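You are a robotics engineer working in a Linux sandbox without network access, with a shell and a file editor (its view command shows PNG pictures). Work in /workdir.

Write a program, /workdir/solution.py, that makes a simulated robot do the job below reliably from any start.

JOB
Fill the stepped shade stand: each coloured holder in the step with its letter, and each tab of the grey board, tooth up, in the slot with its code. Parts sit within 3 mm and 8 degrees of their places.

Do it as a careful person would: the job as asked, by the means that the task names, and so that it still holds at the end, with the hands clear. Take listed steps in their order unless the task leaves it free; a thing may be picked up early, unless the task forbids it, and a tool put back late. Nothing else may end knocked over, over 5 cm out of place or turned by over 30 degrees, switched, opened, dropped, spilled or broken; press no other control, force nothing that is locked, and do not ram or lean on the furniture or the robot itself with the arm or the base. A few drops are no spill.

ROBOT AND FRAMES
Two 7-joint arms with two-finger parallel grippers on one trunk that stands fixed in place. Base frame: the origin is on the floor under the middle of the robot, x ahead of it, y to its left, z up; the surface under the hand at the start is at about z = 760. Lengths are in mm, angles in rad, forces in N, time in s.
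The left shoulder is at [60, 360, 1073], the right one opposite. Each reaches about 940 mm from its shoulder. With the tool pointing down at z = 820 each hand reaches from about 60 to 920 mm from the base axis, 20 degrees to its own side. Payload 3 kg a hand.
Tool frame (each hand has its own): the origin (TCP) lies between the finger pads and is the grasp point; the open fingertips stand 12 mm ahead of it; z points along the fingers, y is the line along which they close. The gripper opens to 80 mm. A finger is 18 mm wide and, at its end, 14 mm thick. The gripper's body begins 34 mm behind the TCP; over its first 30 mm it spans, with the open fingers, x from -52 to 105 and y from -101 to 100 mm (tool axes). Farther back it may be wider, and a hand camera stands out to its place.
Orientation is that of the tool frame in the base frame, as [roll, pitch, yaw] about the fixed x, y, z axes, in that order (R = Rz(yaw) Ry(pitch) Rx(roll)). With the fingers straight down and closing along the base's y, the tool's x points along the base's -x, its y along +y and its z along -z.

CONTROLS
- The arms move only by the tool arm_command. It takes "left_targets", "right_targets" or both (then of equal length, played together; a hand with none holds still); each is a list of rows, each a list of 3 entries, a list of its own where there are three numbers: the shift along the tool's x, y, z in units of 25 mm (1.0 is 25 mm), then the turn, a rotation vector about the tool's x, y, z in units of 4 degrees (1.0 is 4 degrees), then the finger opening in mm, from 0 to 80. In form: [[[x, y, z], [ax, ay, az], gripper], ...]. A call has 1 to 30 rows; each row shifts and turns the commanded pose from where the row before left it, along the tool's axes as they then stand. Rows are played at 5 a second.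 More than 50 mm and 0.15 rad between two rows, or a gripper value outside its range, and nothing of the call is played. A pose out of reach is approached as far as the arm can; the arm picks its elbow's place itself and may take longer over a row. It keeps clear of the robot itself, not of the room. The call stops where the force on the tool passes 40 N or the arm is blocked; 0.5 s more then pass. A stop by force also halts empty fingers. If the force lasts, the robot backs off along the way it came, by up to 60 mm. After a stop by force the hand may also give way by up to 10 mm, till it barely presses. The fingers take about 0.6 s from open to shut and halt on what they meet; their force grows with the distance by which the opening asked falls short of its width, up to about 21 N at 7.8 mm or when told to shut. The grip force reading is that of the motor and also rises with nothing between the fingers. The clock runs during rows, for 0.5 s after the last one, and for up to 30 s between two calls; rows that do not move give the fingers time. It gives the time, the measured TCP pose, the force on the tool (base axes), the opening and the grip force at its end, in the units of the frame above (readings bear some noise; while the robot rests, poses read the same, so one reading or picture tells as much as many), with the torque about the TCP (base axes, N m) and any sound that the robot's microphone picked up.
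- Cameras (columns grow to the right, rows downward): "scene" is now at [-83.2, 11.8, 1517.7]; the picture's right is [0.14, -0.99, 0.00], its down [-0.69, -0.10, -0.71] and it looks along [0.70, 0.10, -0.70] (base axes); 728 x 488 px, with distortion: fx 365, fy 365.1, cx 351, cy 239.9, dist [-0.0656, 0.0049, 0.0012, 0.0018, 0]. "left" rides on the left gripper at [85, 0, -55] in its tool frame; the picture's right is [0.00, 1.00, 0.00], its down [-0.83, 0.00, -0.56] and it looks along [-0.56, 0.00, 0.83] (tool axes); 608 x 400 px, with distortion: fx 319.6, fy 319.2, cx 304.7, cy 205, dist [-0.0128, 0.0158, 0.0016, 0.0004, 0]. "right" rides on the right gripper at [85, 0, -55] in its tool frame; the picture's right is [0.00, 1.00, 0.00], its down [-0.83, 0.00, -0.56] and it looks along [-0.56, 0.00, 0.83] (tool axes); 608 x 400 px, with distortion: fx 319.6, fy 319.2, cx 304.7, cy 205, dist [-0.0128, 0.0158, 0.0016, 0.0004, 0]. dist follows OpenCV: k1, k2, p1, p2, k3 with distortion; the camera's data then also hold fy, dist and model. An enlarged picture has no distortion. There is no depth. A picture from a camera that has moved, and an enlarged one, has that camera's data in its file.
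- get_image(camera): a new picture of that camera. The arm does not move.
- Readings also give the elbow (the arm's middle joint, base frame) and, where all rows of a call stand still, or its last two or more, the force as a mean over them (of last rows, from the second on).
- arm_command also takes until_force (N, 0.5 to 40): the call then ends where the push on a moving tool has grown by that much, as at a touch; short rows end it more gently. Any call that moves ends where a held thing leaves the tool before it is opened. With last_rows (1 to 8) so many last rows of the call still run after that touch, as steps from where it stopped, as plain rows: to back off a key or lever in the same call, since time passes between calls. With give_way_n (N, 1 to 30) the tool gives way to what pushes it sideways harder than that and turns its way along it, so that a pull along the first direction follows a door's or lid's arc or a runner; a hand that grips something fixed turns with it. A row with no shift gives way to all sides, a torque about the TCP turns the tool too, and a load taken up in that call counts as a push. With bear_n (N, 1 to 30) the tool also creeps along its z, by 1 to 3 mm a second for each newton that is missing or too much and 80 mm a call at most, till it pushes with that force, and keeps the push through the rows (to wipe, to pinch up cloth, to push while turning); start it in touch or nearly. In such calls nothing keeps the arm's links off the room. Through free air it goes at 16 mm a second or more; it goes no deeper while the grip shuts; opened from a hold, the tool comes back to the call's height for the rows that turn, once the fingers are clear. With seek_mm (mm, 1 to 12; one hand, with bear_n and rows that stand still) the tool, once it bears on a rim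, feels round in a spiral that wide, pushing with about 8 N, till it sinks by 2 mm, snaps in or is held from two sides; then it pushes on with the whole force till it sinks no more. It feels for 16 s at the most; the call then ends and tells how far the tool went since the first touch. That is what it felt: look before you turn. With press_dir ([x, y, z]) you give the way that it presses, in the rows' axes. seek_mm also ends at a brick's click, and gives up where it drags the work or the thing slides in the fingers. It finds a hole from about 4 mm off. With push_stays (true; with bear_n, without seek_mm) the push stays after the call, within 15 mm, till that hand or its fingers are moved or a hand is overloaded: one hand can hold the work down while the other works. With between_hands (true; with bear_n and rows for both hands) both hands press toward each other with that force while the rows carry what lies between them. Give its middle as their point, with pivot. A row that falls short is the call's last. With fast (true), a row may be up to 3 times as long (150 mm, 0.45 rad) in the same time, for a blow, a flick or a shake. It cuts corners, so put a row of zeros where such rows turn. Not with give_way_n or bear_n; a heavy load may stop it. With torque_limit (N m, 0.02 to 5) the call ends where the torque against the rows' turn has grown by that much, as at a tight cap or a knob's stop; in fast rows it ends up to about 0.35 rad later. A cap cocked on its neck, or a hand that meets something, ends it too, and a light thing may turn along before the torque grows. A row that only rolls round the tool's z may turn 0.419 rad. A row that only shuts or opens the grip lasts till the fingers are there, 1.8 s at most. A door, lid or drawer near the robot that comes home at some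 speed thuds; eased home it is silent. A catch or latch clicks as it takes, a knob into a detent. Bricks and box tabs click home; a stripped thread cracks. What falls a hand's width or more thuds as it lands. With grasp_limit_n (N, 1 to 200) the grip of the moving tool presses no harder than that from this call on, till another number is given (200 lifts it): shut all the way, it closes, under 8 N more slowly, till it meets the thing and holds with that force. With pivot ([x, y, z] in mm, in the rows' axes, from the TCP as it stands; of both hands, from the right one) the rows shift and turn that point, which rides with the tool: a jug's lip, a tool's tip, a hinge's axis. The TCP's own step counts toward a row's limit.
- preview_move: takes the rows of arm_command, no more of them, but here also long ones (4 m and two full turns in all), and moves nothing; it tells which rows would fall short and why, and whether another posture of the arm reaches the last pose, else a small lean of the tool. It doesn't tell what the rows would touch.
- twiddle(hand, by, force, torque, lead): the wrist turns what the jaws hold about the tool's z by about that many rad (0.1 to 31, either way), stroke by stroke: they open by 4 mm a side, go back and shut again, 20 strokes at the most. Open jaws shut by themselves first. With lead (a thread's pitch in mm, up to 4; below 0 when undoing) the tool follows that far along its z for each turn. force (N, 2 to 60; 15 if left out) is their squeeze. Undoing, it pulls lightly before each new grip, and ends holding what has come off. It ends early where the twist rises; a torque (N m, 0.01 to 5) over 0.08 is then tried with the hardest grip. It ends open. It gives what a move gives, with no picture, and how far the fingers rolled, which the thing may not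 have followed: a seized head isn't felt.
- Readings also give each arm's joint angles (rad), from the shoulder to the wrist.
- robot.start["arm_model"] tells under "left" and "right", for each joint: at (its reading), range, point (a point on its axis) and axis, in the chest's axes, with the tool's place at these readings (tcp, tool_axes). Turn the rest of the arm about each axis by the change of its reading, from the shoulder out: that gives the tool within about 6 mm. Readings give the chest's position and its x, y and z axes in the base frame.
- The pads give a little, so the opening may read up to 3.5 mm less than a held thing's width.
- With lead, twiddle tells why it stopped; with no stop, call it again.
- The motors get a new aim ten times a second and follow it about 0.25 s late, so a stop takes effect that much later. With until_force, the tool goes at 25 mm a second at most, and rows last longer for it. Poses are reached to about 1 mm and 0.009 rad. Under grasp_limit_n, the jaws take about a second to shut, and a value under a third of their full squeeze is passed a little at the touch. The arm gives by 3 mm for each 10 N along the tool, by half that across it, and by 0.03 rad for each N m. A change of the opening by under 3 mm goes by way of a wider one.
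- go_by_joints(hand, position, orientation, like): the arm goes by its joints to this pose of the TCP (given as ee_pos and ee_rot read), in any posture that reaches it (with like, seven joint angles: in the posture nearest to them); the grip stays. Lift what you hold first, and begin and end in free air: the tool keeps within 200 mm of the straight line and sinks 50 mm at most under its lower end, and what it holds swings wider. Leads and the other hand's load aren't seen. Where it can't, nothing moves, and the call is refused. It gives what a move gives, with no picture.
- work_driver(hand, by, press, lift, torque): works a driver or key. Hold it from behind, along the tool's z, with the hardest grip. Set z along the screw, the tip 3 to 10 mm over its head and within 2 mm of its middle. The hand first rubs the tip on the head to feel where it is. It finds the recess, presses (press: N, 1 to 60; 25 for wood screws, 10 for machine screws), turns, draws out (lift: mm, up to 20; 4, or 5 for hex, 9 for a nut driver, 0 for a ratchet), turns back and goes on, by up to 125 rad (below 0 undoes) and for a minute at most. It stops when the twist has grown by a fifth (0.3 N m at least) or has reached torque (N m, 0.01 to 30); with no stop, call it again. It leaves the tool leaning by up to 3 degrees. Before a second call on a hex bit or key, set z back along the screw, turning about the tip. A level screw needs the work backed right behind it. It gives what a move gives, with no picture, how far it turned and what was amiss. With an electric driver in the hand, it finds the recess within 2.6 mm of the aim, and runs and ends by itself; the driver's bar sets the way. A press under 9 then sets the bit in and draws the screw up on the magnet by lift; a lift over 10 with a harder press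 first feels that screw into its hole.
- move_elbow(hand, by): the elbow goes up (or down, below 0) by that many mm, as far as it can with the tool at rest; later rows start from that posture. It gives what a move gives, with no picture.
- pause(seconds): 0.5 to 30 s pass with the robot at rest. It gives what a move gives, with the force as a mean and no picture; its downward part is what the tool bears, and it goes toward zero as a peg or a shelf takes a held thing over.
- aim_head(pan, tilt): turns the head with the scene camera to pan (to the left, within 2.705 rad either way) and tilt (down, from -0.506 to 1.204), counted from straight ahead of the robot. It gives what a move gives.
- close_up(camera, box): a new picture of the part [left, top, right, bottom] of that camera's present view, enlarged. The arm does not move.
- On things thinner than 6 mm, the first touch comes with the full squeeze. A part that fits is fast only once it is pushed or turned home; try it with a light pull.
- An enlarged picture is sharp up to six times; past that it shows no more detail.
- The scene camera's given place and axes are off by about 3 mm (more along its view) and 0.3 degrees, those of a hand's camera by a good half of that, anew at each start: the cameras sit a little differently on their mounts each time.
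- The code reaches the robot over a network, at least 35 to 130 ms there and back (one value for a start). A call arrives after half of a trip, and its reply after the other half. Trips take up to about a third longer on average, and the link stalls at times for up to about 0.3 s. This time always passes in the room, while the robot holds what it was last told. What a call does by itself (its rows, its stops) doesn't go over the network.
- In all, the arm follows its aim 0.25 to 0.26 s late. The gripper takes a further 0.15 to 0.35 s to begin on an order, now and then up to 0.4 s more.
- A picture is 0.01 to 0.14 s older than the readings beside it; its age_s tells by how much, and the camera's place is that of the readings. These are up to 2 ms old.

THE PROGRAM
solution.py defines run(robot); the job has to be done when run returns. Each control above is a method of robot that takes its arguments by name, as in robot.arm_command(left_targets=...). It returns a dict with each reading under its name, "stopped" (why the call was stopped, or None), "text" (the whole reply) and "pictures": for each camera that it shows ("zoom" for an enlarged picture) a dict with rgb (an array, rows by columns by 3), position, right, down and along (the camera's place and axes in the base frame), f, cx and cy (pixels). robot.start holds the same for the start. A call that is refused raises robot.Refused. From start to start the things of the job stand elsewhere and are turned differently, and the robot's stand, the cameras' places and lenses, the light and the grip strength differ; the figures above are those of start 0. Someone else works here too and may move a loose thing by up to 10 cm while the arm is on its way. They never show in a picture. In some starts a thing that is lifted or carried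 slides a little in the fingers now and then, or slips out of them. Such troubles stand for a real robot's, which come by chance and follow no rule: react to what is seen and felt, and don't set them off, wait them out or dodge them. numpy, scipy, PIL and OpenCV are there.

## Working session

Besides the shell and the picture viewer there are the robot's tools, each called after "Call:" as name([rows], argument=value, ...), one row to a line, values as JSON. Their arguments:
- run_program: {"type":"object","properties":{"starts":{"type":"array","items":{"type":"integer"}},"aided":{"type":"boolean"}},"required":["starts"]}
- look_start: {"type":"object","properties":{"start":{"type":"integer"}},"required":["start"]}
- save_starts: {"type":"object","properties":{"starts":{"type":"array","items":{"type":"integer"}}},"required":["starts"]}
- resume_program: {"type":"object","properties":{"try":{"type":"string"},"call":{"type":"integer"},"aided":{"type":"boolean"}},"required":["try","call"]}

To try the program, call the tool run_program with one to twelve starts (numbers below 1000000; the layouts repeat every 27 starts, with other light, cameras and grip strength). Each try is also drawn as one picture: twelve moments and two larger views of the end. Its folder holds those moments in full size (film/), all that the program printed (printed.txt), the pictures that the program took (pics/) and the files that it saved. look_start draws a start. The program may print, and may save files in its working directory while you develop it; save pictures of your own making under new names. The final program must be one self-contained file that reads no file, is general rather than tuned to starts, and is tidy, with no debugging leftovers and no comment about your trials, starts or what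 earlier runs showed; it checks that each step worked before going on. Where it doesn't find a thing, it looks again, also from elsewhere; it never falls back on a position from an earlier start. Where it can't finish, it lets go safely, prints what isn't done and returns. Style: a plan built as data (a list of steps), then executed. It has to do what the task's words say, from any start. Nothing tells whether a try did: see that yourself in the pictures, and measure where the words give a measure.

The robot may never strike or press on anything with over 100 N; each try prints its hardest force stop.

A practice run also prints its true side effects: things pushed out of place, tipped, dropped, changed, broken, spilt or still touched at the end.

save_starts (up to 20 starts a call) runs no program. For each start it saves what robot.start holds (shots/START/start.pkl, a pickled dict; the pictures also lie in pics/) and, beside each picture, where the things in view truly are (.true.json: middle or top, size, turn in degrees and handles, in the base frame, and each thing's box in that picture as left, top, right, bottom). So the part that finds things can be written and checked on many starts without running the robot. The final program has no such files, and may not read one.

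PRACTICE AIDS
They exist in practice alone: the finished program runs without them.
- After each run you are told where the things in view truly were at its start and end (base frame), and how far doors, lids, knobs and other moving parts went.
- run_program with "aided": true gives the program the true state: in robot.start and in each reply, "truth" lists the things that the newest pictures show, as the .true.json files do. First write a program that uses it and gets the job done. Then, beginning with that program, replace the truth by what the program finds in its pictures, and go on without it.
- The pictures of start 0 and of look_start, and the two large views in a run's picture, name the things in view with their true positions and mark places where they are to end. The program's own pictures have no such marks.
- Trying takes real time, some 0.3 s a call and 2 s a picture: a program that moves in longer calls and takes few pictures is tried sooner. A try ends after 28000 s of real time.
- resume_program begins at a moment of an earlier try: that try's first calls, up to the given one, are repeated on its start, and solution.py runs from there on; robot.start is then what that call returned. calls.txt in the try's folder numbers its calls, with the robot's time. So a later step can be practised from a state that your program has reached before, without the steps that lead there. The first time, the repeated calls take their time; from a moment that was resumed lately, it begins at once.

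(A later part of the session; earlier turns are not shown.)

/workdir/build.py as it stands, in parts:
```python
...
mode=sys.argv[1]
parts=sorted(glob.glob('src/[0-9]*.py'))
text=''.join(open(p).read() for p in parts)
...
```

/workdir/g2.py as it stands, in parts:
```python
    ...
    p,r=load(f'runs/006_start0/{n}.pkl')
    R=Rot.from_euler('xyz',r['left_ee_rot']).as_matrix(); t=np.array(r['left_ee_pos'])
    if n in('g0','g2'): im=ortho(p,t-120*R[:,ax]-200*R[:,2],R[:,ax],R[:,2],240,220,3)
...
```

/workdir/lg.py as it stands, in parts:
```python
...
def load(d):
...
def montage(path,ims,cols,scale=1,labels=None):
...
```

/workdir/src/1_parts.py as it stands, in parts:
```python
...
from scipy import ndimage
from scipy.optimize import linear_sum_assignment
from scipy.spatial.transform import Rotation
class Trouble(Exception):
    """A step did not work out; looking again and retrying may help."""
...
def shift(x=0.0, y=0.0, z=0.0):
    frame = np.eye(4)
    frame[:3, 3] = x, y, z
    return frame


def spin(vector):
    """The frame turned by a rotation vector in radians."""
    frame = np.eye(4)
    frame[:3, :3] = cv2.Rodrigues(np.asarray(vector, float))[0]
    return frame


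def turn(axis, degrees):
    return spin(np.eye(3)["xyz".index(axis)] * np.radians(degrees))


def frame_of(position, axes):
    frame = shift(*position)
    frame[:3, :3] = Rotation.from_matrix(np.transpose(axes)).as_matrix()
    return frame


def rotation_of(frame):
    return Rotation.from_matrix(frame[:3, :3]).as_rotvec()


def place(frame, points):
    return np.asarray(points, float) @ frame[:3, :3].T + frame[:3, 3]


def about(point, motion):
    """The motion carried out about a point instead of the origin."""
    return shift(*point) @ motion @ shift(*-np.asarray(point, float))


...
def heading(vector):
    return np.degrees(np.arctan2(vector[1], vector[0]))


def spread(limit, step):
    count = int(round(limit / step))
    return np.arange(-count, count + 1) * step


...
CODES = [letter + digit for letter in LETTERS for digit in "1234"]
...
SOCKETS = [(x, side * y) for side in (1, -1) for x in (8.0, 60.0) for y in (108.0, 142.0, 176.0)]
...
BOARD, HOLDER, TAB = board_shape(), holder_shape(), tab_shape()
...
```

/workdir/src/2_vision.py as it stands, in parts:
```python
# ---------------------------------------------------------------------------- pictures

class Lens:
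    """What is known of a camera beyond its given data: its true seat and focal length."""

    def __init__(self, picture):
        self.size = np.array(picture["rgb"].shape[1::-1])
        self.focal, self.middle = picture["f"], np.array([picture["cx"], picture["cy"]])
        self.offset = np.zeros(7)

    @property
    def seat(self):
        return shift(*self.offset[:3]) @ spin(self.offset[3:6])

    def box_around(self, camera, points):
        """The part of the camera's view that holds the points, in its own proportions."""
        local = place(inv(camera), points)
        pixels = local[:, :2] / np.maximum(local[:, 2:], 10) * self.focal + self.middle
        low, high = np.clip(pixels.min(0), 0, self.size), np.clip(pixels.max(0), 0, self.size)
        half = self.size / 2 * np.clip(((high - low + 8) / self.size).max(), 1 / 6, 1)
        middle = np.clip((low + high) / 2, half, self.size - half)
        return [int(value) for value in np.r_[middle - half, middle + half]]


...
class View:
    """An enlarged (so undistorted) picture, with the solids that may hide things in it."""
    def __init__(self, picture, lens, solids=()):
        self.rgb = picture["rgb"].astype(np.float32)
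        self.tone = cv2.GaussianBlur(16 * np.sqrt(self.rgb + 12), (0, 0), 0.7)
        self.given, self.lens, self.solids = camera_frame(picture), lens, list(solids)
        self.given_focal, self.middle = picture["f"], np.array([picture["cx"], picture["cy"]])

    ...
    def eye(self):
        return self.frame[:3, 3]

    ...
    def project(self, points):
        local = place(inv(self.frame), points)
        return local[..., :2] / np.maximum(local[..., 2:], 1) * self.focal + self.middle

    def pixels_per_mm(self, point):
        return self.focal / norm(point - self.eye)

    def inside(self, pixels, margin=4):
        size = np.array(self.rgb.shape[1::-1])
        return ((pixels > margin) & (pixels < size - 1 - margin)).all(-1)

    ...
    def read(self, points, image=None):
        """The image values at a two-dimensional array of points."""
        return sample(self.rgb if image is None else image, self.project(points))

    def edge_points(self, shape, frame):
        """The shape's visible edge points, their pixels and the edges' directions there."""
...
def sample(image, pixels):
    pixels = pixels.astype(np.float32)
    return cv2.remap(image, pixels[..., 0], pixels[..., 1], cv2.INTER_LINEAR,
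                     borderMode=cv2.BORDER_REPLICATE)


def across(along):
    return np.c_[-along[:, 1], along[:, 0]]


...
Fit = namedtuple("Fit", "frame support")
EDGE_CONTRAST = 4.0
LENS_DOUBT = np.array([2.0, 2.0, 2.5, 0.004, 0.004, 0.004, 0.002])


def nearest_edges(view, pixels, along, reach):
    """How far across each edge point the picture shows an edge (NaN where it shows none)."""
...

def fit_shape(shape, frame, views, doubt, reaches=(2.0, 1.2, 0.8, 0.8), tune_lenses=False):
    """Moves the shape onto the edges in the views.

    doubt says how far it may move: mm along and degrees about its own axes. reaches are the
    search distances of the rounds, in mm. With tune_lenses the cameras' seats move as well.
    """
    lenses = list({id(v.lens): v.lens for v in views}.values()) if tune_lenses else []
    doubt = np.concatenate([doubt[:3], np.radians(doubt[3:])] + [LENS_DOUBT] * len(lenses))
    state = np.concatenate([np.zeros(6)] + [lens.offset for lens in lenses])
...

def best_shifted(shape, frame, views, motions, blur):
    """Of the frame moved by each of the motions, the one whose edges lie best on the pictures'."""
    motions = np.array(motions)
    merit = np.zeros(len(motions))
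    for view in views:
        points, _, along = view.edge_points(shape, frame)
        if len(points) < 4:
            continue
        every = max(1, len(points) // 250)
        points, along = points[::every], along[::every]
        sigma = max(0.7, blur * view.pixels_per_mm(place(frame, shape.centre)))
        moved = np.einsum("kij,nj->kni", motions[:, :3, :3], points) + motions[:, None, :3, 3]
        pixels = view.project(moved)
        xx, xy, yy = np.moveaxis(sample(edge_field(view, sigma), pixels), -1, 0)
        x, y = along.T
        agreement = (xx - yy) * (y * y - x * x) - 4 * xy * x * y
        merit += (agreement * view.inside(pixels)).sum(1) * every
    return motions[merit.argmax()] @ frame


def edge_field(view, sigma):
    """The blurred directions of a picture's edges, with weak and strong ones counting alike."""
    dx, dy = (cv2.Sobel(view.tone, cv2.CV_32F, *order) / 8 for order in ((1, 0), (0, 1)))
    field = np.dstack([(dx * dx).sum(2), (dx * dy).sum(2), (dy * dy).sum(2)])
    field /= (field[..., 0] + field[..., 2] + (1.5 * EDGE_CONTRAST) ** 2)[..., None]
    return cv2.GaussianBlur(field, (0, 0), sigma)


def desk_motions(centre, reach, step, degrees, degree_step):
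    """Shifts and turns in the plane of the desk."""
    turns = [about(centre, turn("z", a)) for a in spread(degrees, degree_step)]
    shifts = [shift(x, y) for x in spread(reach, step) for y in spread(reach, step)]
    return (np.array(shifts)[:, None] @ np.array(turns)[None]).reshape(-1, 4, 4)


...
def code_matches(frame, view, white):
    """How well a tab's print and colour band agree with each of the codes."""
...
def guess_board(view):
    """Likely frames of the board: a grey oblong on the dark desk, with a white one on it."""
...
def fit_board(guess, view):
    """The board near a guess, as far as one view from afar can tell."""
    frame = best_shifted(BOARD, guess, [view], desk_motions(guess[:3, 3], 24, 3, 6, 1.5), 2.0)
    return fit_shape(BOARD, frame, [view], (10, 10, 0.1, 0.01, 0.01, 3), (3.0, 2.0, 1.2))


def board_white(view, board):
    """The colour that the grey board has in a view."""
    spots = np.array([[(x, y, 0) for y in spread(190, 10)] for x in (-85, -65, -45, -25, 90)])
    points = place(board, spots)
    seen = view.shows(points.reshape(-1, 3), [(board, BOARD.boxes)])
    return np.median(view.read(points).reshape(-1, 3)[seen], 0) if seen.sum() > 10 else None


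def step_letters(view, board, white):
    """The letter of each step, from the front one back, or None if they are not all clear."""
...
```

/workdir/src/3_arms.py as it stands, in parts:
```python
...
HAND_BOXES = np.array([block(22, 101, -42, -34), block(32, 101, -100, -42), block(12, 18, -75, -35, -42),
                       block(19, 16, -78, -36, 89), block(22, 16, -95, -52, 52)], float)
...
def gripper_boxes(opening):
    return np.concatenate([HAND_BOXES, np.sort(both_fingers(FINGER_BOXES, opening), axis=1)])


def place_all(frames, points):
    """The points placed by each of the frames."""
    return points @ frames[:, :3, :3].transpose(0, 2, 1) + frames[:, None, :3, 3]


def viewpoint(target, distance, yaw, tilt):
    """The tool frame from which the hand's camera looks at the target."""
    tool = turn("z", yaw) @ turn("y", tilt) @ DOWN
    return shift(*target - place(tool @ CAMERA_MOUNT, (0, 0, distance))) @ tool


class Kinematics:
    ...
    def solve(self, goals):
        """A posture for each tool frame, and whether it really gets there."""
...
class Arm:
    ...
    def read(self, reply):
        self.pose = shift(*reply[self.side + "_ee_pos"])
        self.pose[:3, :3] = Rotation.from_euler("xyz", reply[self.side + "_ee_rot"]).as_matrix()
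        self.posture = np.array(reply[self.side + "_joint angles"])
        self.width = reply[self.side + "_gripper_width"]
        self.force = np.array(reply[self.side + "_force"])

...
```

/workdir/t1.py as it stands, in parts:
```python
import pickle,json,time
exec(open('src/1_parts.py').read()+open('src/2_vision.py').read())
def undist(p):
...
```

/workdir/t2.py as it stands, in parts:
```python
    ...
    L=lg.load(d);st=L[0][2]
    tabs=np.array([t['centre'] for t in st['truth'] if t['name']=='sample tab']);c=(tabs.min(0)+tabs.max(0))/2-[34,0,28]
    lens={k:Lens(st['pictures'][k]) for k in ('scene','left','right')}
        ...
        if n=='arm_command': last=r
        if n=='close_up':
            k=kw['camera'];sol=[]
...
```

```bash
cd /workdir; cat > off.py <<'E'
import pickle,json,time,glob,lg,sys
exec(''.join(open(p).read() for p in sorted(glob.glob('src/[0-9]*.py'))))
def note(*a): pass
np.set_printoptions(suppress=True,precision=2,linewidth=170)
def views_of(d):
    L=lg.load(d);st=L[0][2]
    lens={k:Lens(st['pictures'][k]) for k in ('scene','left','right')}
    V={k:[] for k in lens};last=st;A={}
    for i,(n,kw,r) in enumerate(L):
        if 'left_ee_pos' in r: last=r
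        if n=='close_up' and 'pictures' in r:
            k=kw['camera'];sol=[];P=None
            if k!='scene':
                P=shift(*last[k+'_ee_pos']);P[:3,:3]=Rotation.from_euler('xyz',last[k+'_ee_rot']).as_matrix();sol=[(P,gripper_boxes(last[k+'_gripper_width'])[len(HAND_BOXES):])]
            v=View(r['pictures']['zoom'],lens[k],sol);v.tool=P;v.call=i;v.truth=r.get('truth');V[k].append(v);A[i]=v
    V['all']=A
    return st,lens,V
def true_board(st):
    tabs=np.array([t['centre'] for t in st['truth'] if t['name']=='sample tab']);c=(tabs.min(0)+tabs.max(0))/2-[34,0,28]
    return shift(c[0],c[1],766)
def overlay(v,*pairs,k=2):
    im=cv2.resize(v.rgb,None,fx=k,fy=k,interpolation=cv2.INTER_CUBIC).clip(0,255).astype(np.uint8)
    for (shape,frame),col in zip(pairs,[(0,255,0),(255,0,255),(0,255,255)]*9):
        _,px,_=v.edge_points(shape,frame)
        for p in px: cv2.circle(im,tuple(int(round(x)) for x in (p+.5)*k-.5),1,col,-1)
    return im
E
cat > t3.py <<'E'
exec(open('off.py').read())
ims=[]
for d in sorted(glob.glob('runs/011*')):
    st,lens,V=views_of(d);B=true_board(st)
    G=guess_board(V['scene'][0]);f=fit_board(G[0],V['scene'][1])
    if d.endswith('t5'): print(heading(G[0][:,0]));ims.append(overlay(V['scene'][1],(BOARD,f.frame)));ims.append(overlay(V['scene'][0],(BOARD,G[0])))
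    out=[]
    for v in V['left'][5:]+V['right'][5:]:
        t=time.time()
        g=shift(7,-6,0)@B
        b=best_shifted(BOARD,g,[v],desk_motions(g[:3,3],15,1.5,0,1),1.0)
        r=fit_shape(BOARD,b,[v],(4,4,4,.5,.5,1),(2.,1.2,.8,.6))
        out.append(f'{r.support:.2f}')
        if d.endswith('t18') and len(out) in (1,3,4,6): ims.append(overlay(v,(BOARD,r.frame)))
    print(d,*out,round(time.time()-t,2))
lg.montage('v/a.png',ims,2,1.25)
E
python3 t3.py
```

```text
runs/011_start1 0.58 0.66 0.61 0.69 0.90 0.72 0.79 0.82 0.77 0.17
runs/011_start15 0.93 0.86 0.91 0.72 0.80 0.86 0.81 0.12
runs/011_start18 0.91 0.73 0.76 0.48 0.89 0.77 0.85 0.82 0.12
14.999999999999998
runs/011_start5 0.91 0.88 0.90 0.74 0.78 0.76 0.13
runs/011_start6 0.92 0.79 0.88 0.72 0.83 0.76 0.88 0.79 0.14
runs/011_start7 0.82 0.89 0.74 0.91 0.74 0.82 0.78 0.13
runs/011_start8 0.90 0.70 0.79 0.71 0.54 0.56 0.62 0.53 0.79 0.12
runs/011_start9 0.90 0.78 0.84 0.74 0.86 0.70 0.72 0.83 0.78 0.12
```

View /workdir/v/a.png

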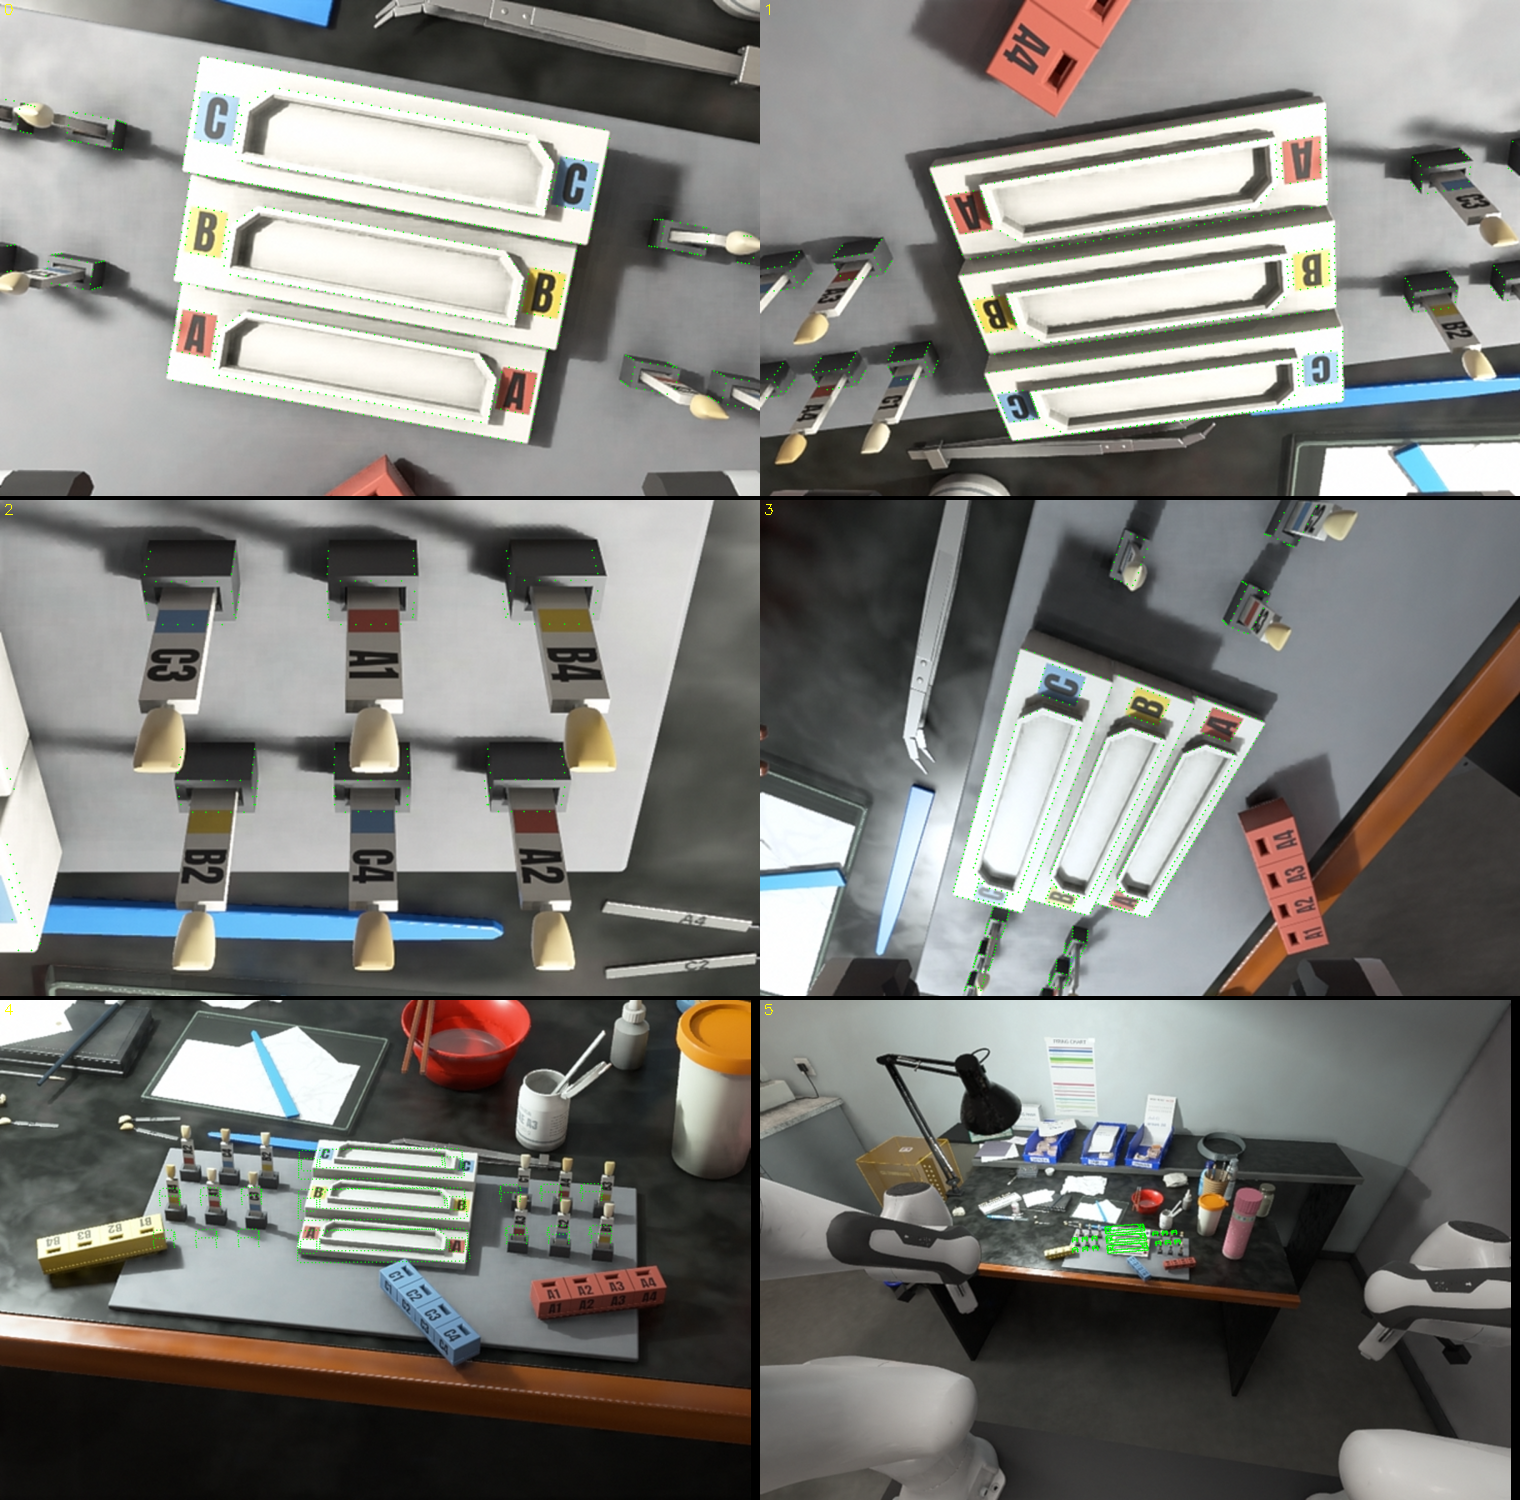

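```bash
cd /workdir; python3 - <<'E'
s=open('src/2_vision.py').read()
a=s.index('def fit_shape');b=s.index('def best_shifted')
s=s[:a]+'''def fit_shape(shape, frame, views, doubt, reaches=(2.0, 1.2, 0.8)):
    """Moves the shape onto the edges in the views; support is the share of edges then found.

    doubt says how far it may move: mm along and degrees about its own axes. reaches are the
    search distances of the rounds, in mm.
    """
    doubt = np.r_[doubt[:3], np.radians(doubt[3:])]
    moved = np.zeros(6)
    for reach in np.repeat(reaches, 2):
        normal, pull = np.diag(doubt ** -2.0), -moved / doubt ** 2
        hits = []
        for view in views:
            points, pixels, along = view.edge_points(shape, frame)
            if len(points) < 4:
                continue
            scale = view.pixels_per_mm(place(frame, shape.centre))
            window = max(2.0, reach * scale)
            miss = nearest_edges(view, pixels, along, window)
            hits.append(abs(miss) < max(1.0, 0.45 * scale))
            found = ~np.isnan(miss)
            points, miss, normals = points[found], miss[found], across(along[found])
            local = place(inv(view.frame), points)
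            in_camera = np.c_[normals, -(normals * local[:, :2]).sum(1) / local[:, 2]]
            in_part = (in_camera * view.focal / local[:, 2:]) @ view.frame[:3, :3].T @ frame[:3, :3]
            rows = np.c_[in_part, np.cross(place(inv(frame), points) - shape.centre, in_part)]
            weight = 1 / (1 + (3 * miss / window) ** 2) ** 2 / max(1.0, len(points) / 60)
            normal += rows.T @ (rows * weight[:, None])
            pull += rows.T @ (miss * weight)
        if not hits:
            return Fit(frame, 0.0)
        step = np.linalg.solve(normal, pull)
        moved += step
        frame = frame @ about(shape.centre, motion_of(step))
    return Fit(frame, np.concatenate(hits).mean())


'''+s[b:]
s=s.replace('''LENS_DOUBT = np.array([2.0, 2.0, 2.5, 0.004, 0.004, 0.004, 0.002])
''','')
s=s.replace('''        self.offset = np.zeros(7)

    @property
    def seat(self):
        return shift(*self.offset[:3]) @ spin(self.offset[3:6])
''','''        self.seat = np.eye(4)
''').replace('''"""What is known of a camera beyond its given data: its true seat and focal length."""''','''"""A camera's plain picture data, and its true seat as seen from its given one."""''')
s=s.replace('''        self.given_focal, self.middle = picture''','''        self.focal, self.middle = picture''').replace('''    @property
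    def focal(self):
        return self.given_focal * (1 + self.lens.offset[6])

''','')
s=s.replace("desk_motions(guess[:3, 3], 24, 3, 6, 1.5), 2.0)","desk_motions(guess[:3, 3], 24, 3, 20, 2), 2.0)")
s=s.replace('''def board_white''','''def refit_board(board, view):
    """The board as one close view shows it, starting from a frame that is nearly right."""
    frame = best_shifted(BOARD, board, [view], desk_motions(board[:3, 3], 18, 1.5, 0, 1), 1.0)
    return fit_shape(BOARD, frame, [view], (4, 4, 4, 0.5, 0.5, 1), (2.0, 1.2, 0.8, 0.6))


def calibrate(board, views):
    """The board frame on which the views agree; their cameras' seats are corrected to it."""
    lenses = list({id(view.lens): view.lens for view in views}.values())
    doubt = np.array([20, 20, 2, 0.002, 0.002, 0.05] + [2, 2, 2.5, 0.004, 0.004, 0.004] * len(lenses))
    sightings = []
    for view in views:
        fit = refit_board(board, view)
        if fit.support > 0.6:
            points, pixels, _ = view.edge_points(BOARD, fit.frame)
            sightings.append((view, place(inv(fit.frame), points[::8]), pixels[::8]))
    if any(sum(view.lens is lens for view, _, _ in sightings) < 3 for lens in lenses):
        raise Trouble("the hand cameras did not see the stand well enough")

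    def misses(values):
        motions = [motion_of(six) for six in (values * doubt).reshape(-1, 6)]
        for lens, seat in zip(lenses, motions[1:]):
            lens.seat = seat
        return np.concatenate([0.3 * values] + [
            (view.project(place(board @ motions[0], points)) - pixels).ravel()
            for view, points, pixels in sightings])

    values = least_squares(misses, np.zeros(len(doubt)), loss="soft_l1", f_scale=0.7).x
    if np.median(abs(misses(values))) > 1.2:
        raise Trouble("the views of the stand do not agree")
    note("calibrated", len(sightings), np.median(abs(misses(values))), values * doubt)
    return board @ motion_of((values * doubt)[:6])


def board_white''')
open('src/2_vision.py','w').write(s)
s=open('src/1_parts.py').read()
s=s.replace('''def frame_of(''','''def motion_of(six):
    """The frame of a shift and a rotation vector, given as six numbers."""
    return shift(*six[:3]) @ spin(six[3:])


def frame_of(''').replace("import linear_sum_assignment","import least_squares, linear_sum_assignment")
open('src/1_parts.py','w').write(s)
E
cat > t2.py <<'E'
exec(open('off.py').read())
def note(*a): print('   ',a[1],round(a[2],2),a[3][6:]*([1,1,1,57,57,57]*2))
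for d in sorted(glob.glob('runs/011*')):
    st,lens,V=views_of(d);B=true_board(st)
    t=time.time()
    G=guess_board(V['scene'][0]);f=fit_board(G[0],V['scene'][1]);w=board_white(V['scene'][1],f.frame)
    print(d,(f.frame-B)[:2,3].round(1),round(heading(f.frame[:,0]),1),round(f.support,2),step_letters(V['scene'][1],f.frame,w),round(time.time()-t,1))
    views=V['left'][5:-1]+V['right'][5:-1]
    if len(V['right'])<9: views=V['left'][5:-1]+V['right'][2:5]
    t=time.time()
    try: g=calibrate(f.frame,views)
    except Trouble as e: print(e);continue
    print('   ',(g-B)[:3,3],np.degrees(rotation_of(g)),round(time.time()-t,1))
    M=[]
    for i,(x,y) in enumerate(SOCKETS):
        v=V['left' if y>0 else 'right'][-1]
        M.append(code_matches(g@shift(x,y,0),v,board_white(v,g)))
    M=np.array(M);r,cc=linear_sum_assignment(-M);S=np.sort(M,1)
    print('   ',' '.join(CODES[k] for k in cc),(M.argmax(1)==cc).all(),S[:,-1].min().round(2),(S[:,-1]-S[:,-2]).min().round(2))
E
python3 t2.py
```

```text
runs/011_start1 [5.2 1.5] 0.2 0.89 ['A', 'B', 'C'] 4.1
the hand cameras did not see the stand well enough
runs/011_start15 [3.5 3.4] 0.2 0.89 ['A', 'B', 'C'] 4.0
    6 0.19 [ 2.06  0.58 -2.14  0.2  -0.01  0.23  0.41  0.99  0.01  0.18  0.08  0.42]
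    [0.25 0.42 0.69] [ 0.17  0.06 -0.28] 7.9
    C3 A1 B4 B2 C4 A2 A3 C2 B1 C1 A4 B3 True 0.8 0.09
runs/011_start18 [-9.  -1.9] -0.0 0.81 ['A', 'B', 'C'] 9.8
the hand cameras did not see the stand well enough
runs/011_start5 [-7.7  4.7] 0.4 0.82 ['A', 'B', 'C'] 5.1
    6 0.11 [-0.65  0.6   1.04  0.1  -0.   -0.07  1.75  0.69  0.83 -0.06 -0.19  0.03]
    [0.26 0.23 0.33] [-0.03 -0.02 -0.01] 4.3
    C3 A1 B4 B2 C4 A2 A3 C2 B1 C1 A4 B3 True 0.77 0.09
runs/011_start6 [-2.2 -6. ] -0.1 0.89 ['A', 'B', 'C'] 4.0
    6 0.22 [-0.88  0.42  0.81 -0.    0.15 -0.17 -0.03  1.33  1.12  0.01  0.    0.06]
    [ 0.07 -0.28  0.18] [-0.09  0.    0.09] 4.6
    C3 A1 B4 B2 C4 A2 A4 C2 B1 C1 A3 B3 False 0.54 0.01
runs/011_start7 [-1.3  6.4] -0.2 0.92 ['A', 'B', 'C'] 4.4
the hand cameras did not see the stand well enough
runs/011_start8 [1.8 2.4] 0.2 0.93 ['A', 'B', 'C'] 6.1
the hand cameras did not see the stand well enough
runs/011_start9 [ 0.4 -4.9] -0.0 0.87 ['A', 'B', 'C'] 4.5
    7 0.45 [-1.23 -0.52  1.78  0.13  0.09  0.18  1.31  0.42 -1.27  0.05 -0.24  0.04]
    [ 0.02  0.02 -0.66] [ 0.03 -0.09 -0.09] 4.4
    C3 A1 B4 B2 C4 A2 A3 C2 B1 C1 A4 B3 True 0.8 0.09
```

```bash
cd /workdir; cat > t3.py <<'E'
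exec(open('off.py').read())
ims=[]
for d in sorted(glob.glob('runs/011*')):
    st,lens,V=views_of(d);B=true_board(st)
    G=guess_board(V['scene'][0]);f=fit_board(G[0],V['scene'][1])
    out=[]
    for v in V['left'][5:-1]+V['right'][5:-1]:
        t=time.time()
        b=best_shifted(BOARD,f.frame,[v],desk_motions(B[:3,3],18,1.5,0,1),1.0)
        r=refit_board(f.frame,v)
        out.append(f'{r.support:.2f}'+str((b-B)[:2,3].round(0)))
        if r.support<.6 and len(ims)<6: ims.append(overlay(v,(BOARD,r.frame),(BOARD,b)))
    print(d,*out,round(time.time()-t,2))
lg.montage('v/a.png',ims,2,1.25)
E
python3 t3.py
```

```text
runs/011_start1 0.93[-2.  2.] 0.71[-2. -1.] 0.51[ 1. -3.] 0.90[-1. -1.] 0.71[ 1. -1.] 0.79[-1. -1.] 0.82[-2. -1.] 1.05
runs/011_start15 0.93[-1.  2.] 0.85[-1. -1.] 0.91[ 0. -3.] 0.79[0. 0.] 0.86[ 0. -1.] 0.88
runs/011_start18 0.91[-3. -0.] 0.72[-1. -5.] 0.54[ 2. -2.] 0.89[-1. -0.] 0.76[ 0. -0.] 0.85[ 0. -0.] 0.78
runs/011_start5 0.91[-0. -1.] 0.88[1. 0.] 0.89[-0.  0.] 0.78[-0.  0.] 1.16
runs/011_start6 0.92[ 1. -2.] 0.79[ 1. -0.] 0.88[-1. -0.] 0.83[ 1. -0.] 0.76[ 1. -2.] 0.88[-2. -0.] 0.93
runs/011_start7 0.81[0. 2.] 0.89[2. 0.] 0.90[0. 0.] 0.71[ 0. -1.] 0.82[-3. -1.] 1.13
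runs/011_start8 0.90[0. 1.] 0.70[-1. -1.] 0.79[ 0. -2.] 0.82[0. 2.] 0.46[ 2. -1.] 0.65[ 0. -1.] 0.51[-3. -1.] 1.05
runs/011_start9 0.90[-1. -2.] 0.78[ 0. -0.] 0.84[ 0. -0.] 0.86[0. 1.] 0.71[ 0. -0.] 0.72[ 0. -0.] 0.83[-1. -0.] 0.92
```

View /workdir/v/a.png

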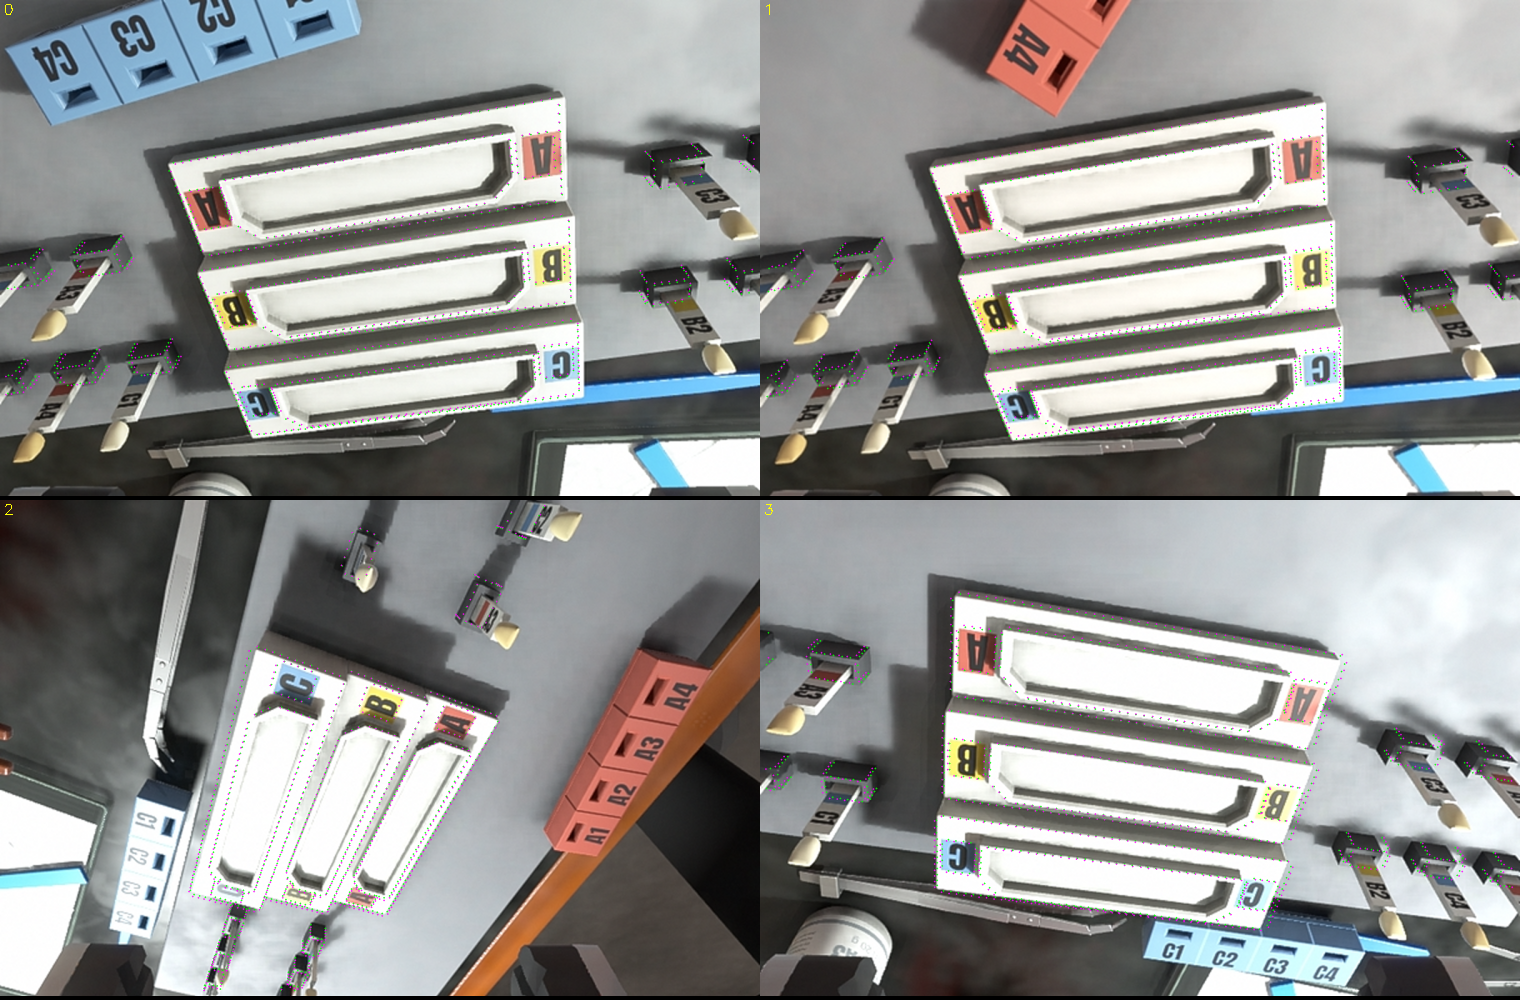

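```bash
cd /workdir; python3 - <<'E'
s=open('src/2_vision.py').read()
s=s.replace('''def best_shifted(shape, frame, views, motions, blur):
    """Of the frame moved by each of the motions, the one whose edges lie best on the pictures'."""
    motions = np.array(motions)
    merit = np.zeros(len(motions))
    for view in views:
        points, _, along = view.edge_points(shape, frame)
        if len(points) < 4:
            continue
        every = max(1, len(points) // 250)
        points, along = points[::every], along[::every]
        sigma = max(0.7, blur * view.pixels_per_mm(place(frame, shape.centre)))
        moved = np.einsum("kij,nj->kni", motions[:, :3, :3], points) + motions[:, None, :3, 3]
        pixels = view.project(moved)
        xx, xy, yy = np.moveaxis(sample(edge_field(view, sigma), pixels), -1, 0)
        x, y = along.T
        agreement = (xx - yy) * (y * y - x * x) - 4 * xy * x * y
        merit += (agreement * view.inside(pixels)).sum(1) * every
    return motions[merit.argmax()] @ frame
''','''def search_shape(shape, frame, view, motions, doubt, blur=0.8, tries=4):
    """Tries the frame moved by each of the motions, and fits the shape from the best few."""
    points, _, along = view.edge_points(shape, frame)
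    if len(points) < 4:
        return Fit(frame, 0.0)
    every = max(1, len(points) // 200)
    pixels, (x, y) = view.project(place_all(motions, points[::every])), along[::every].T
    sigma = max(0.7, blur * view.pixels_per_mm(place(frame, shape.centre)))
    xx, xy, yy = np.moveaxis(sample(edge_field(view, sigma), pixels), -1, 0)
    merit = (((xx - yy) * (y * y - x * x) - 4 * xy * x * y) * view.inside(pixels)).sum(1)
    fits = []
    for _ in range(tries):
        best = merit.argmax()
        fits.append(fit_shape(shape, motions[best] @ frame, [view], doubt, blur * np.array((2.2, 1.4, 0.9))))
        merit[norm(pixels - pixels[best], axis=2).mean(1) < 2 * sigma] = -np.inf
    return max(fits, key=lambda fit: fit.support)
''')
s=s.replace('''def desk_motions(centre, reach, step, degrees, degree_step):
    """Shifts and turns in the plane of the desk."""
    turns = [about(centre, turn("z", a)) for a in spread(degrees, degree_step)]
    shifts = [shift(x, y) for x in spread(reach, step) for y in spread(reach, step)]
''','''def desk_motions(centre, slides, yaws=(0,), lifts=(0,)):
    """All combinations of shifts along the desk, turns about the centre, and lifts."""
    turns = [about(centre, turn("z", yaw)) for yaw in yaws]
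    shifts = [shift(*xyz) for xyz in itertools.product(slides, slides, lifts)]
''')
s=s.replace('''    frame = best_shifted(BOARD, guess, [view], desk_motions(guess[:3, 3], 24, 3, 20, 2), 2.0)
    return fit_shape(BOARD, frame, [view], (10, 10, 0.1, 0.01, 0.01, 3), (3.0, 2.0, 1.2))
''','''    motions = desk_motions(guess[:3, 3], spread(24, 3), spread(20, 2))
    return search_shape(BOARD, guess, view, motions, (10, 10, 0.1, 0.01, 0.01, 3), blur=1.6)
''')
s=s.replace('''    frame = best_shifted(BOARD, board, [view], desk_motions(board[:3, 3], 18, 1.5, 0, 1), 1.0)
    return fit_shape(BOARD, frame, [view], (4, 4, 4, 0.5, 0.5, 1), (2.0, 1.2, 0.8, 0.6))
''','''    motions = desk_motions(board[:3, 3], spread(18, 1.5), lifts=spread(4, 2))
    return search_shape(BOARD, board, view, motions, (4, 4, 4, 0.5, 0.5, 1))
''')
open('src/2_vision.py','w').write(s)
s=open('src/3_arms.py').read()
a=s.index('def place_all');b=s.index('def viewpoint')
f=s[a:b];s=s[:a]+s[b:];open('src/3_arms.py','w').write(s)
s=open('src/1_parts.py').read();s=s.replace('def about(',f+'def about(');open('src/1_parts.py','w').write(s)
E
sed -i 's/^def note(\*a): print.*/def note(*a): print("   ",a[1],round(a[2],2),a[3][6:]*([1,1,1,57,57,57]*2))/; s/^    t=time.time()\n    try/XX/' t2.py
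python3 - <<'E'
s=open('/workdir/t2.py').read()
s=s.replace("    t=time.time()\n    try","    print('   ',[round(float(refit_board(f.frame,v).support),2) for v in views])\n    t=time.time()\n    try")
open('/workdir/t2.py','w').write(s)
E
export OMP_NUM_THREADS=1 OPENBLAS_NUM_THREADS=1; python3 t2.py
```

```text
runs/011_start1 [5.3 1.5] 0.2 0.89 ['A', 'B', 'C'] 4.2
    [0.93, 0.84, 0.91, 0.9, 0.71, 0.79, 0.82]
    7 0.41 [ 1.31 -2.04  4.67  0.04  0.21 -0.17 -0.64  0.17  0.95 -0.09  0.13 -0.08]
    [-0.08 -0.37 -1.06] [-0.02 -0.05  0.13] 14.2
    C3 A1 B4 B2 C4 A2 A3 C2 B1 C1 A4 B3 True 0.63 0.05
runs/011_start15 [3.5 3.4] 0.2 0.89 ['A', 'B', 'C'] 3.8
    [0.93, 0.85, 0.9, 0.84, 0.8, 0.8]
    6 0.2 [ 2.06  0.61 -2.18  0.21 -0.01  0.23  0.41  0.85 -0.08  0.16  0.08  0.42]
    [0.25 0.42 0.68] [ 0.17  0.05 -0.28] 9.9
    C3 A1 B4 B2 C4 A2 A3 C2 B1 C1 A4 B3 True 0.8 0.09
runs/011_start18 [-9.  -3.6] -0.2 0.74 ['A', 'B', 'C'] 2.9
    [0.92, 0.84, 0.88, 0.9, 0.76, 0.85]
    6 0.26 [ 0.9  -3.08  3.29  0.01  0.03 -0.26 -0.23 -0.94  0.29 -0.02  0.1  -0.34]
    [ 0.05 -0.51 -0.81] [-0.07 -0.03  0.23] 9.7
    C3 A1 B4 B2 C4 A2 A3 C2 B1 C1 A4 B3 True 0.81 0.09
runs/011_start5 [-7.6  4.7] 0.4 0.82 ['A', 'B', 'C'] 4.4
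    [0.74, 0.89, 0.9, 0.77, 0.74, 0.74]
    6 0.16 [-0.92  0.75  1.21  0.16  0.06 -0.05  1.29  1.04  1.45 -0.01 -0.1  -0.01]
    [0.27 0.19 0.09] [ 0.03 -0.05  0.07] 8.6
    C3 A1 B4 B2 C4 A2 A3 C2 B1 C1 A4 B3 True 0.76 0.09
runs/011_start6 [-2.2 -6. ] -0.1 0.89 ['A', 'B', 'C'] 6.5
    [0.92, 0.79, 0.88, 0.84, 0.76, 0.88]
    6 0.22 [-0.89  0.37  0.85 -0.01  0.16 -0.17 -0.06  1.36  1.13  0.02  0.01  0.05]
    [ 0.07 -0.29  0.17] [-0.09  0.    0.1 ] 8.6
    C3 A1 B4 B2 C4 A2 A4 C2 B1 C1 A3 B3 False 0.53 0.01
runs/011_start7 [-1.3  6.4] -0.2 0.93 ['A', 'B', 'C'] 4.0
    [0.81, 0.89, 0.91, 0.71, 0.82]
the hand cameras did not see the stand well enough
runs/011_start8 [1.8 2.4] 0.2 0.93 ['A', 'B', 'C'] 3.0
    [0.9, 0.7, 0.8, 0.83, 0.68, 0.79, 0.87]
    7 0.53 [ 0.73 -0.19  0.83  0.18  0.13  0.15  0.42  0.89 -3.85  0.02  0.2  -0.01]
    [-0.09  0.1  -1.01] [-0.03 -0.   -0.01] 11.2
    C3 A1 B4 B2 C4 A2 A3 C2 B1 C1 A4 B3 True 0.76 0.09
runs/011_start9 [ 0.4 -4.9] -0.0 0.87 ['A', 'B', 'C'] 4.2
    [0.9, 0.78, 0.84, 0.86, 0.7, 0.74, 0.84]
    7 0.43 [-1.16 -0.54  1.81  0.14  0.08  0.2   1.37  0.35 -1.17  0.04 -0.26  0.06]
    [ 0.05  0.07 -0.73] [ 0.02 -0.09 -0.12] 12.6
    C3 A1 B4 B2 C4 A2 A3 C2 B1 C1 A4 B3 True 0.8 0.09
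```

```bash
cd /workdir; cat > t4.py <<'E'
exec(open('off.py').read())
import os
D={}
for d in sorted(glob.glob('runs/011*')):
    st,lens,V=views_of(d);B=true_board(st)
    if os.path.exists(d+'/fits.pkl'): F=pickle.load(open(d+'/fits.pkl','rb'))
    else:
        F={}
        for v in V['left']+V['right']:
            if v.inside(v.project(place(B,(32,0,20)))): F[v.call]=tuple(refit_board(B,v))
        pickle.dump(F,open(d+'/fits.pkl','wb'))
    print(d,[round(float(f[1]),2) for f in F.values()])
    for useall,fd in ((0,1e-6),(0,.004),(1,1e-6),(1,.004)):
        S=[]
        for l in lens.values(): l.seat=np.eye(4)
        for i,(fr,sup) in F.items():
            v=V['all'][i]
            if sup<.6 or (not useall and v.focal<400): continue
            p,px,_=v.edge_points(BOARD,fr);S.append((v,place(inv(fr),p[::8]),px[::8],v.focal))
        LL=[lens['left'],lens['right']]
        doubt=np.array([20,20,2,.002,.002,.05]+[2,2,2.5,.004,.004,.004]*2+[fd,fd])
        def misses(x):
            y=x*doubt;M=[motion_of(s) for s in y[:18].reshape(-1,6)]
            for l,m in zip(LL,M[1:]): l.seat=m
            out=[.3*x]
            for v,p,px,f in S:
                v.focal=f*(1+y[18+LL.index(v.lens)]);out.append((v.project(place(B@M[0],p))-px).ravel());v.focal=f
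            return np.concatenate(out)
        r=least_squares(misses,np.zeros(20),loss='soft_l1',f_scale=.7,max_nfev=25);y=r.x*doubt
        print('  ',len(S),round(np.median(abs(r.fun)),2),y[:6]*[1,1,1,57,57,57],y[6:18]*([1,1,1,57,57,57]*2),y[18:]*100)
E
export OMP_NUM_THREADS=1 OPENBLAS_NUM_THREADS=1; python3 t4.py
```

```text
runs/011_start1 [0.81, 0.89, 0.84, 0.89, 0.93, 0.84, 0.91, 0.79, 0.86, 0.78, 0.78, 0.91, 0.69, 0.79, 0.81]
   4 0.56 [-24.1   -0.73  87.02  -0.11  -0.17   0.41] [ -3.13  27.48 -81.58  -0.08   0.22  -0.44   2.12  28.96 -85.18  -0.33   0.4   -0.39] [-0. -0.]
   4 0.58 [-21.78  -0.71  78.53  -0.11  -0.15   0.46] [ -3.23  24.75 -69.91  -0.03   0.34  -0.49   2.92  26.42 -66.72  -0.24   0.13  -0.43] [-1.42 -4.25]
   15 0.3 [-0.21 -0.23 -0.59  0.02  0.02 -0.03] [ 1.41 -1.54  3.61  0.11  0.17 -0.07 -0.38  0.72  0.32 -0.    0.08  0.09] [-0. -0.]
   15 0.3 [-0.26 -0.24 -0.48  0.02 -0.01 -0.02] [ 0.8  -1.18  5.52  0.19  0.3  -0.08 -0.03  0.86  1.23  0.02  0.01  0.08] [-0.82 -0.42]
runs/011_start15 [0.87, 0.87, 0.84, 0.83, 0.87, 0.93, 0.86, 0.9, 0.85, 0.9, 0.85, 0.8, 0.79, 0.79, 0.86]
   4 0.04 [ 0.42  0.3  -0.17  0.06  0.08 -0.  ] [ 2.04 -0.43 -1.22  0.03  0.03 -0.04  0.05  0.68  1.57  0.16  0.14  0.06] [0. 0.]
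   4 0.03 [ 0.42  0.31 -0.2   0.06  0.08 -0.  ] [ 2.08 -0.47 -1.81  0.02  0.02 -0.04  0.04  0.67  1.56  0.16  0.14  0.07] [0.25 0.01]
   15 0.2 [0.1  0.23 0.82 0.02 0.1  0.  ] [ 2.03 -0.17 -2.21  0.02 -0.01 -0.1   0.46  0.86  0.46  0.13  0.06  0.09] [0. 0.]
   15 0.19 [0.17 0.24 0.58 0.05 0.1  0.02] [ 2.45 -0.44 -3.44 -0.03 -0.1  -0.11 -0.46  0.35 -2.32  0.03  0.26  0.08] [0.59 1.28]
runs/011_start18 [0.83, 0.86, 0.8, 0.85, 0.91, 0.84, 0.88, 0.79, 0.88, 0.84, 0.82, 0.82, 0.9, 0.78, 0.85]
   4 0.21 [-7.53 -0.28 26.65 -0.03 -0.04  0.  ] [ -0.38   6.43 -23.54   0.02  -0.01  -0.04   1.32   8.18 -26.61  -0.06   0.04  -0.1 ] [-0. -0.]
   4 0.21 [-7.61 -0.28 26.94 -0.04 -0.04  0.01] [ -0.43   6.58 -23.21   0.03  -0.01  -0.04   1.35   8.32 -26.35  -0.05   0.04  -0.11] [-0.25 -0.23]
   15 0.17 [ 0.01 -0.39 -0.84 -0.02  0.01  0.08] [ 1.03 -2.96  3.32  0.03 -0.01 -0.14  0.01 -1.29  0.41 -0.11  0.05 -0.14] [ 0. -0.]
   15 0.18 [ 0.03 -0.36 -0.89 -0.01  0.02  0.05] [ 1.61 -3.39  1.11 -0.06 -0.14 -0.12  0.05 -1.23  0.7  -0.09  0.04 -0.13] [ 0.92 -0.1 ]
runs/011_start5 [0.93, 0.88, 0.83, 0.9, 0.91, 0.88, 0.9, 0.7, 0.84, 0.76, 0.74, 0.74, 0.78]
   3 0.01 [ 0.13  0.27  0.77 -0.02  0.01 -0.09] [-0.6   0.65  0.68  0.08 -0.03 -0.   -0.21  1.06  1.04  0.15  0.06  0.06] [0. 0.]
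   3 0.01 [ 0.17  0.27  0.64 -0.02  0.01 -0.09] [-0.58  0.59  0.48  0.08 -0.03 -0.01 -0.23  1.04  1.    0.15  0.07  0.06] [0.14 0.06]
   13 0.23 [ 0.34  0.21  0.07 -0.09  0.04  0.02] [-0.8  -0.01  1.32 -0.02  0.04 -0.13  1.42  1.39  1.76  0.11 -0.14 -0.05] [0. 0.]
   13 0.22 [ 0.34  0.2   0.07 -0.07  0.03  0.03] [-0.81  0.05  1.41 -0.    0.04 -0.14  0.57  0.77 -0.64 -0.01  0.02 -0.06] [-0.04  0.95]
runs/011_start6 [0.79, 0.85, 0.81, 0.87, 0.91, 0.79, 0.88, 0.77, 0.88, 0.85, 0.85, 0.83, 0.77, 0.87]
   4 0.44 [ 0.1  -1.52  0.02 -0.61  0.06  2.04] [-3.71  0.87  1.03  0.1   0.87 -2.08 -3.13  2.07  1.47  0.19  0.68 -1.81] [0. 0.]
   4 0.47 [ 1.05 -1.48 -3.47 -0.59  0.05  1.93] [-3.09 -0.55 -0.22  0.05  0.74 -1.98 -4.03  0.65 -3.78  0.11  0.82 -1.72] [1.94 3.66]
   14 0.31 [ 0.04 -0.17  0.05 -0.03 -0.01  0.01] [-1.44 -0.44  1.29 -0.19  0.27 -0.08  0.52 -0.22  1.97 -0.34 -0.11  0.15] [0. 0.]
   14 0.26 [ 0.16 -0.17 -0.34 -0.04  0.01  0.02] [-0.45 -0.97 -1.67 -0.29  0.06 -0.09 -0.78 -0.99 -2.08 -0.49  0.16  0.14] [1.33 1.8 ]
runs/011_start7 [0.88, 0.9, 0.81, 0.84, 0.83, 0.82, 0.89, 0.79, 0.84, 0.81, 0.82, 0.8, 0.91, 0.71, 0.82]
   4 0.06 [-1.27 -0.23  0.11 -0.06  0.01  0.06] [-1.73 -1.66 -3.57  0.12  0.17 -0.02  0.4   1.07 -1.45  0.03  0.08 -0.21] [ 0. -0.]
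   4 0.05 [-1.22 -0.2  -0.06 -0.07 -0.01  0.02] [-1.35 -2.11 -5.21  0.02  0.08  0.    0.44  1.06 -1.41  0.04  0.06 -0.17] [0.73 0.05]
   15 0.28 [-0.96 -0.16 -0.57  0.09 -0.1   0.02] [-2.53 -3.12 -3.07 -0.2   0.35  0.09  0.37  0.23 -0.95 -0.12  0.09 -0.17] [ 0. -0.]
   15 0.27 [-0.91 -0.13 -0.72  0.06 -0.11 -0.02] [-1.35 -3.71 -6.9  -0.33  0.09  0.12  0.39  0.27 -0.62 -0.09  0.08 -0.15] [ 1.63 -0.08]
runs/011_start8 [0.75, 0.75, 0.69, 0.76, 0.9, 0.7, 0.8, 0.78, 0.87, 0.86, 0.84, 0.83, 0.7, 0.79, 0.87]
   4 0.87 [ -2.83   7.89  12.01   3.11  -0.03 -11.54] [ 17.     7.53 -11.03   0.52  -3.93  11.39  18.02   4.73 -15.6   -0.54  -3.79  11.25] [ 0. -0.]
   4 0.84 [ -2.79   7.96  11.89   3.13  -0.03 -11.63] [ 17.24   7.38 -11.61   0.48  -3.97  11.48  17.98   5.24 -13.16  -0.42  -3.84  11.34] [ 0.28 -0.93]
   15 0.39 [-0.28  0.27 -0.9  -0.03  0.03 -0.22] [ 0.77 -2.12  0.81 -0.32  0.11  0.28  0.99  1.06 -3.78  0.04  0.1   0.15] [0. 0.]
   15 0.42 [-0.16  0.19 -1.06 -0.04  0.08 -0.17] [ 1.32 -2.31 -0.47 -0.35  0.01  0.25 -0.07  0.25 -7.3  -0.13  0.32  0.12] [0.6 1.5]
runs/011_start9 [0.82, 0.83, 0.76, 0.81, 0.9, 0.78, 0.84, 0.81, 0.89, 0.84, 0.84, 0.86, 0.71, 0.72, 0.84]
   4 0.3 [-43.1   -0.16 156.49  -0.04  -0.06   0.07] [  -8.83   52.93 -151.48    0.08    0.08    0.02    8.03   53.77 -154.94    0.02   -0.08   -0.14] [0. 0.]
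   4 0.34 [-42.9   -0.16 155.74  -0.04  -0.06   0.06] [  -8.78   52.65 -150.86    0.07    0.08    0.03    7.97   53.39 -155.36   -0.01   -0.07   -0.13] [0.05 0.47]
   15 0.32 [ 0.02 -0.02 -0.77  0.04 -0.11 -0.02] [-2.13 -2.05  2.49 -0.23  0.3   0.14  1.72 -0.61 -0.87 -0.18 -0.33 -0.05] [0. 0.]
   15 0.27 [ 0.13 -0.01 -1.01  0.03 -0.07 -0.02] [-1.03 -2.73 -1.08 -0.36  0.06  0.15  0.79 -1.1  -3.5  -0.28 -0.14 -0.05] [1.53 1.18]
```

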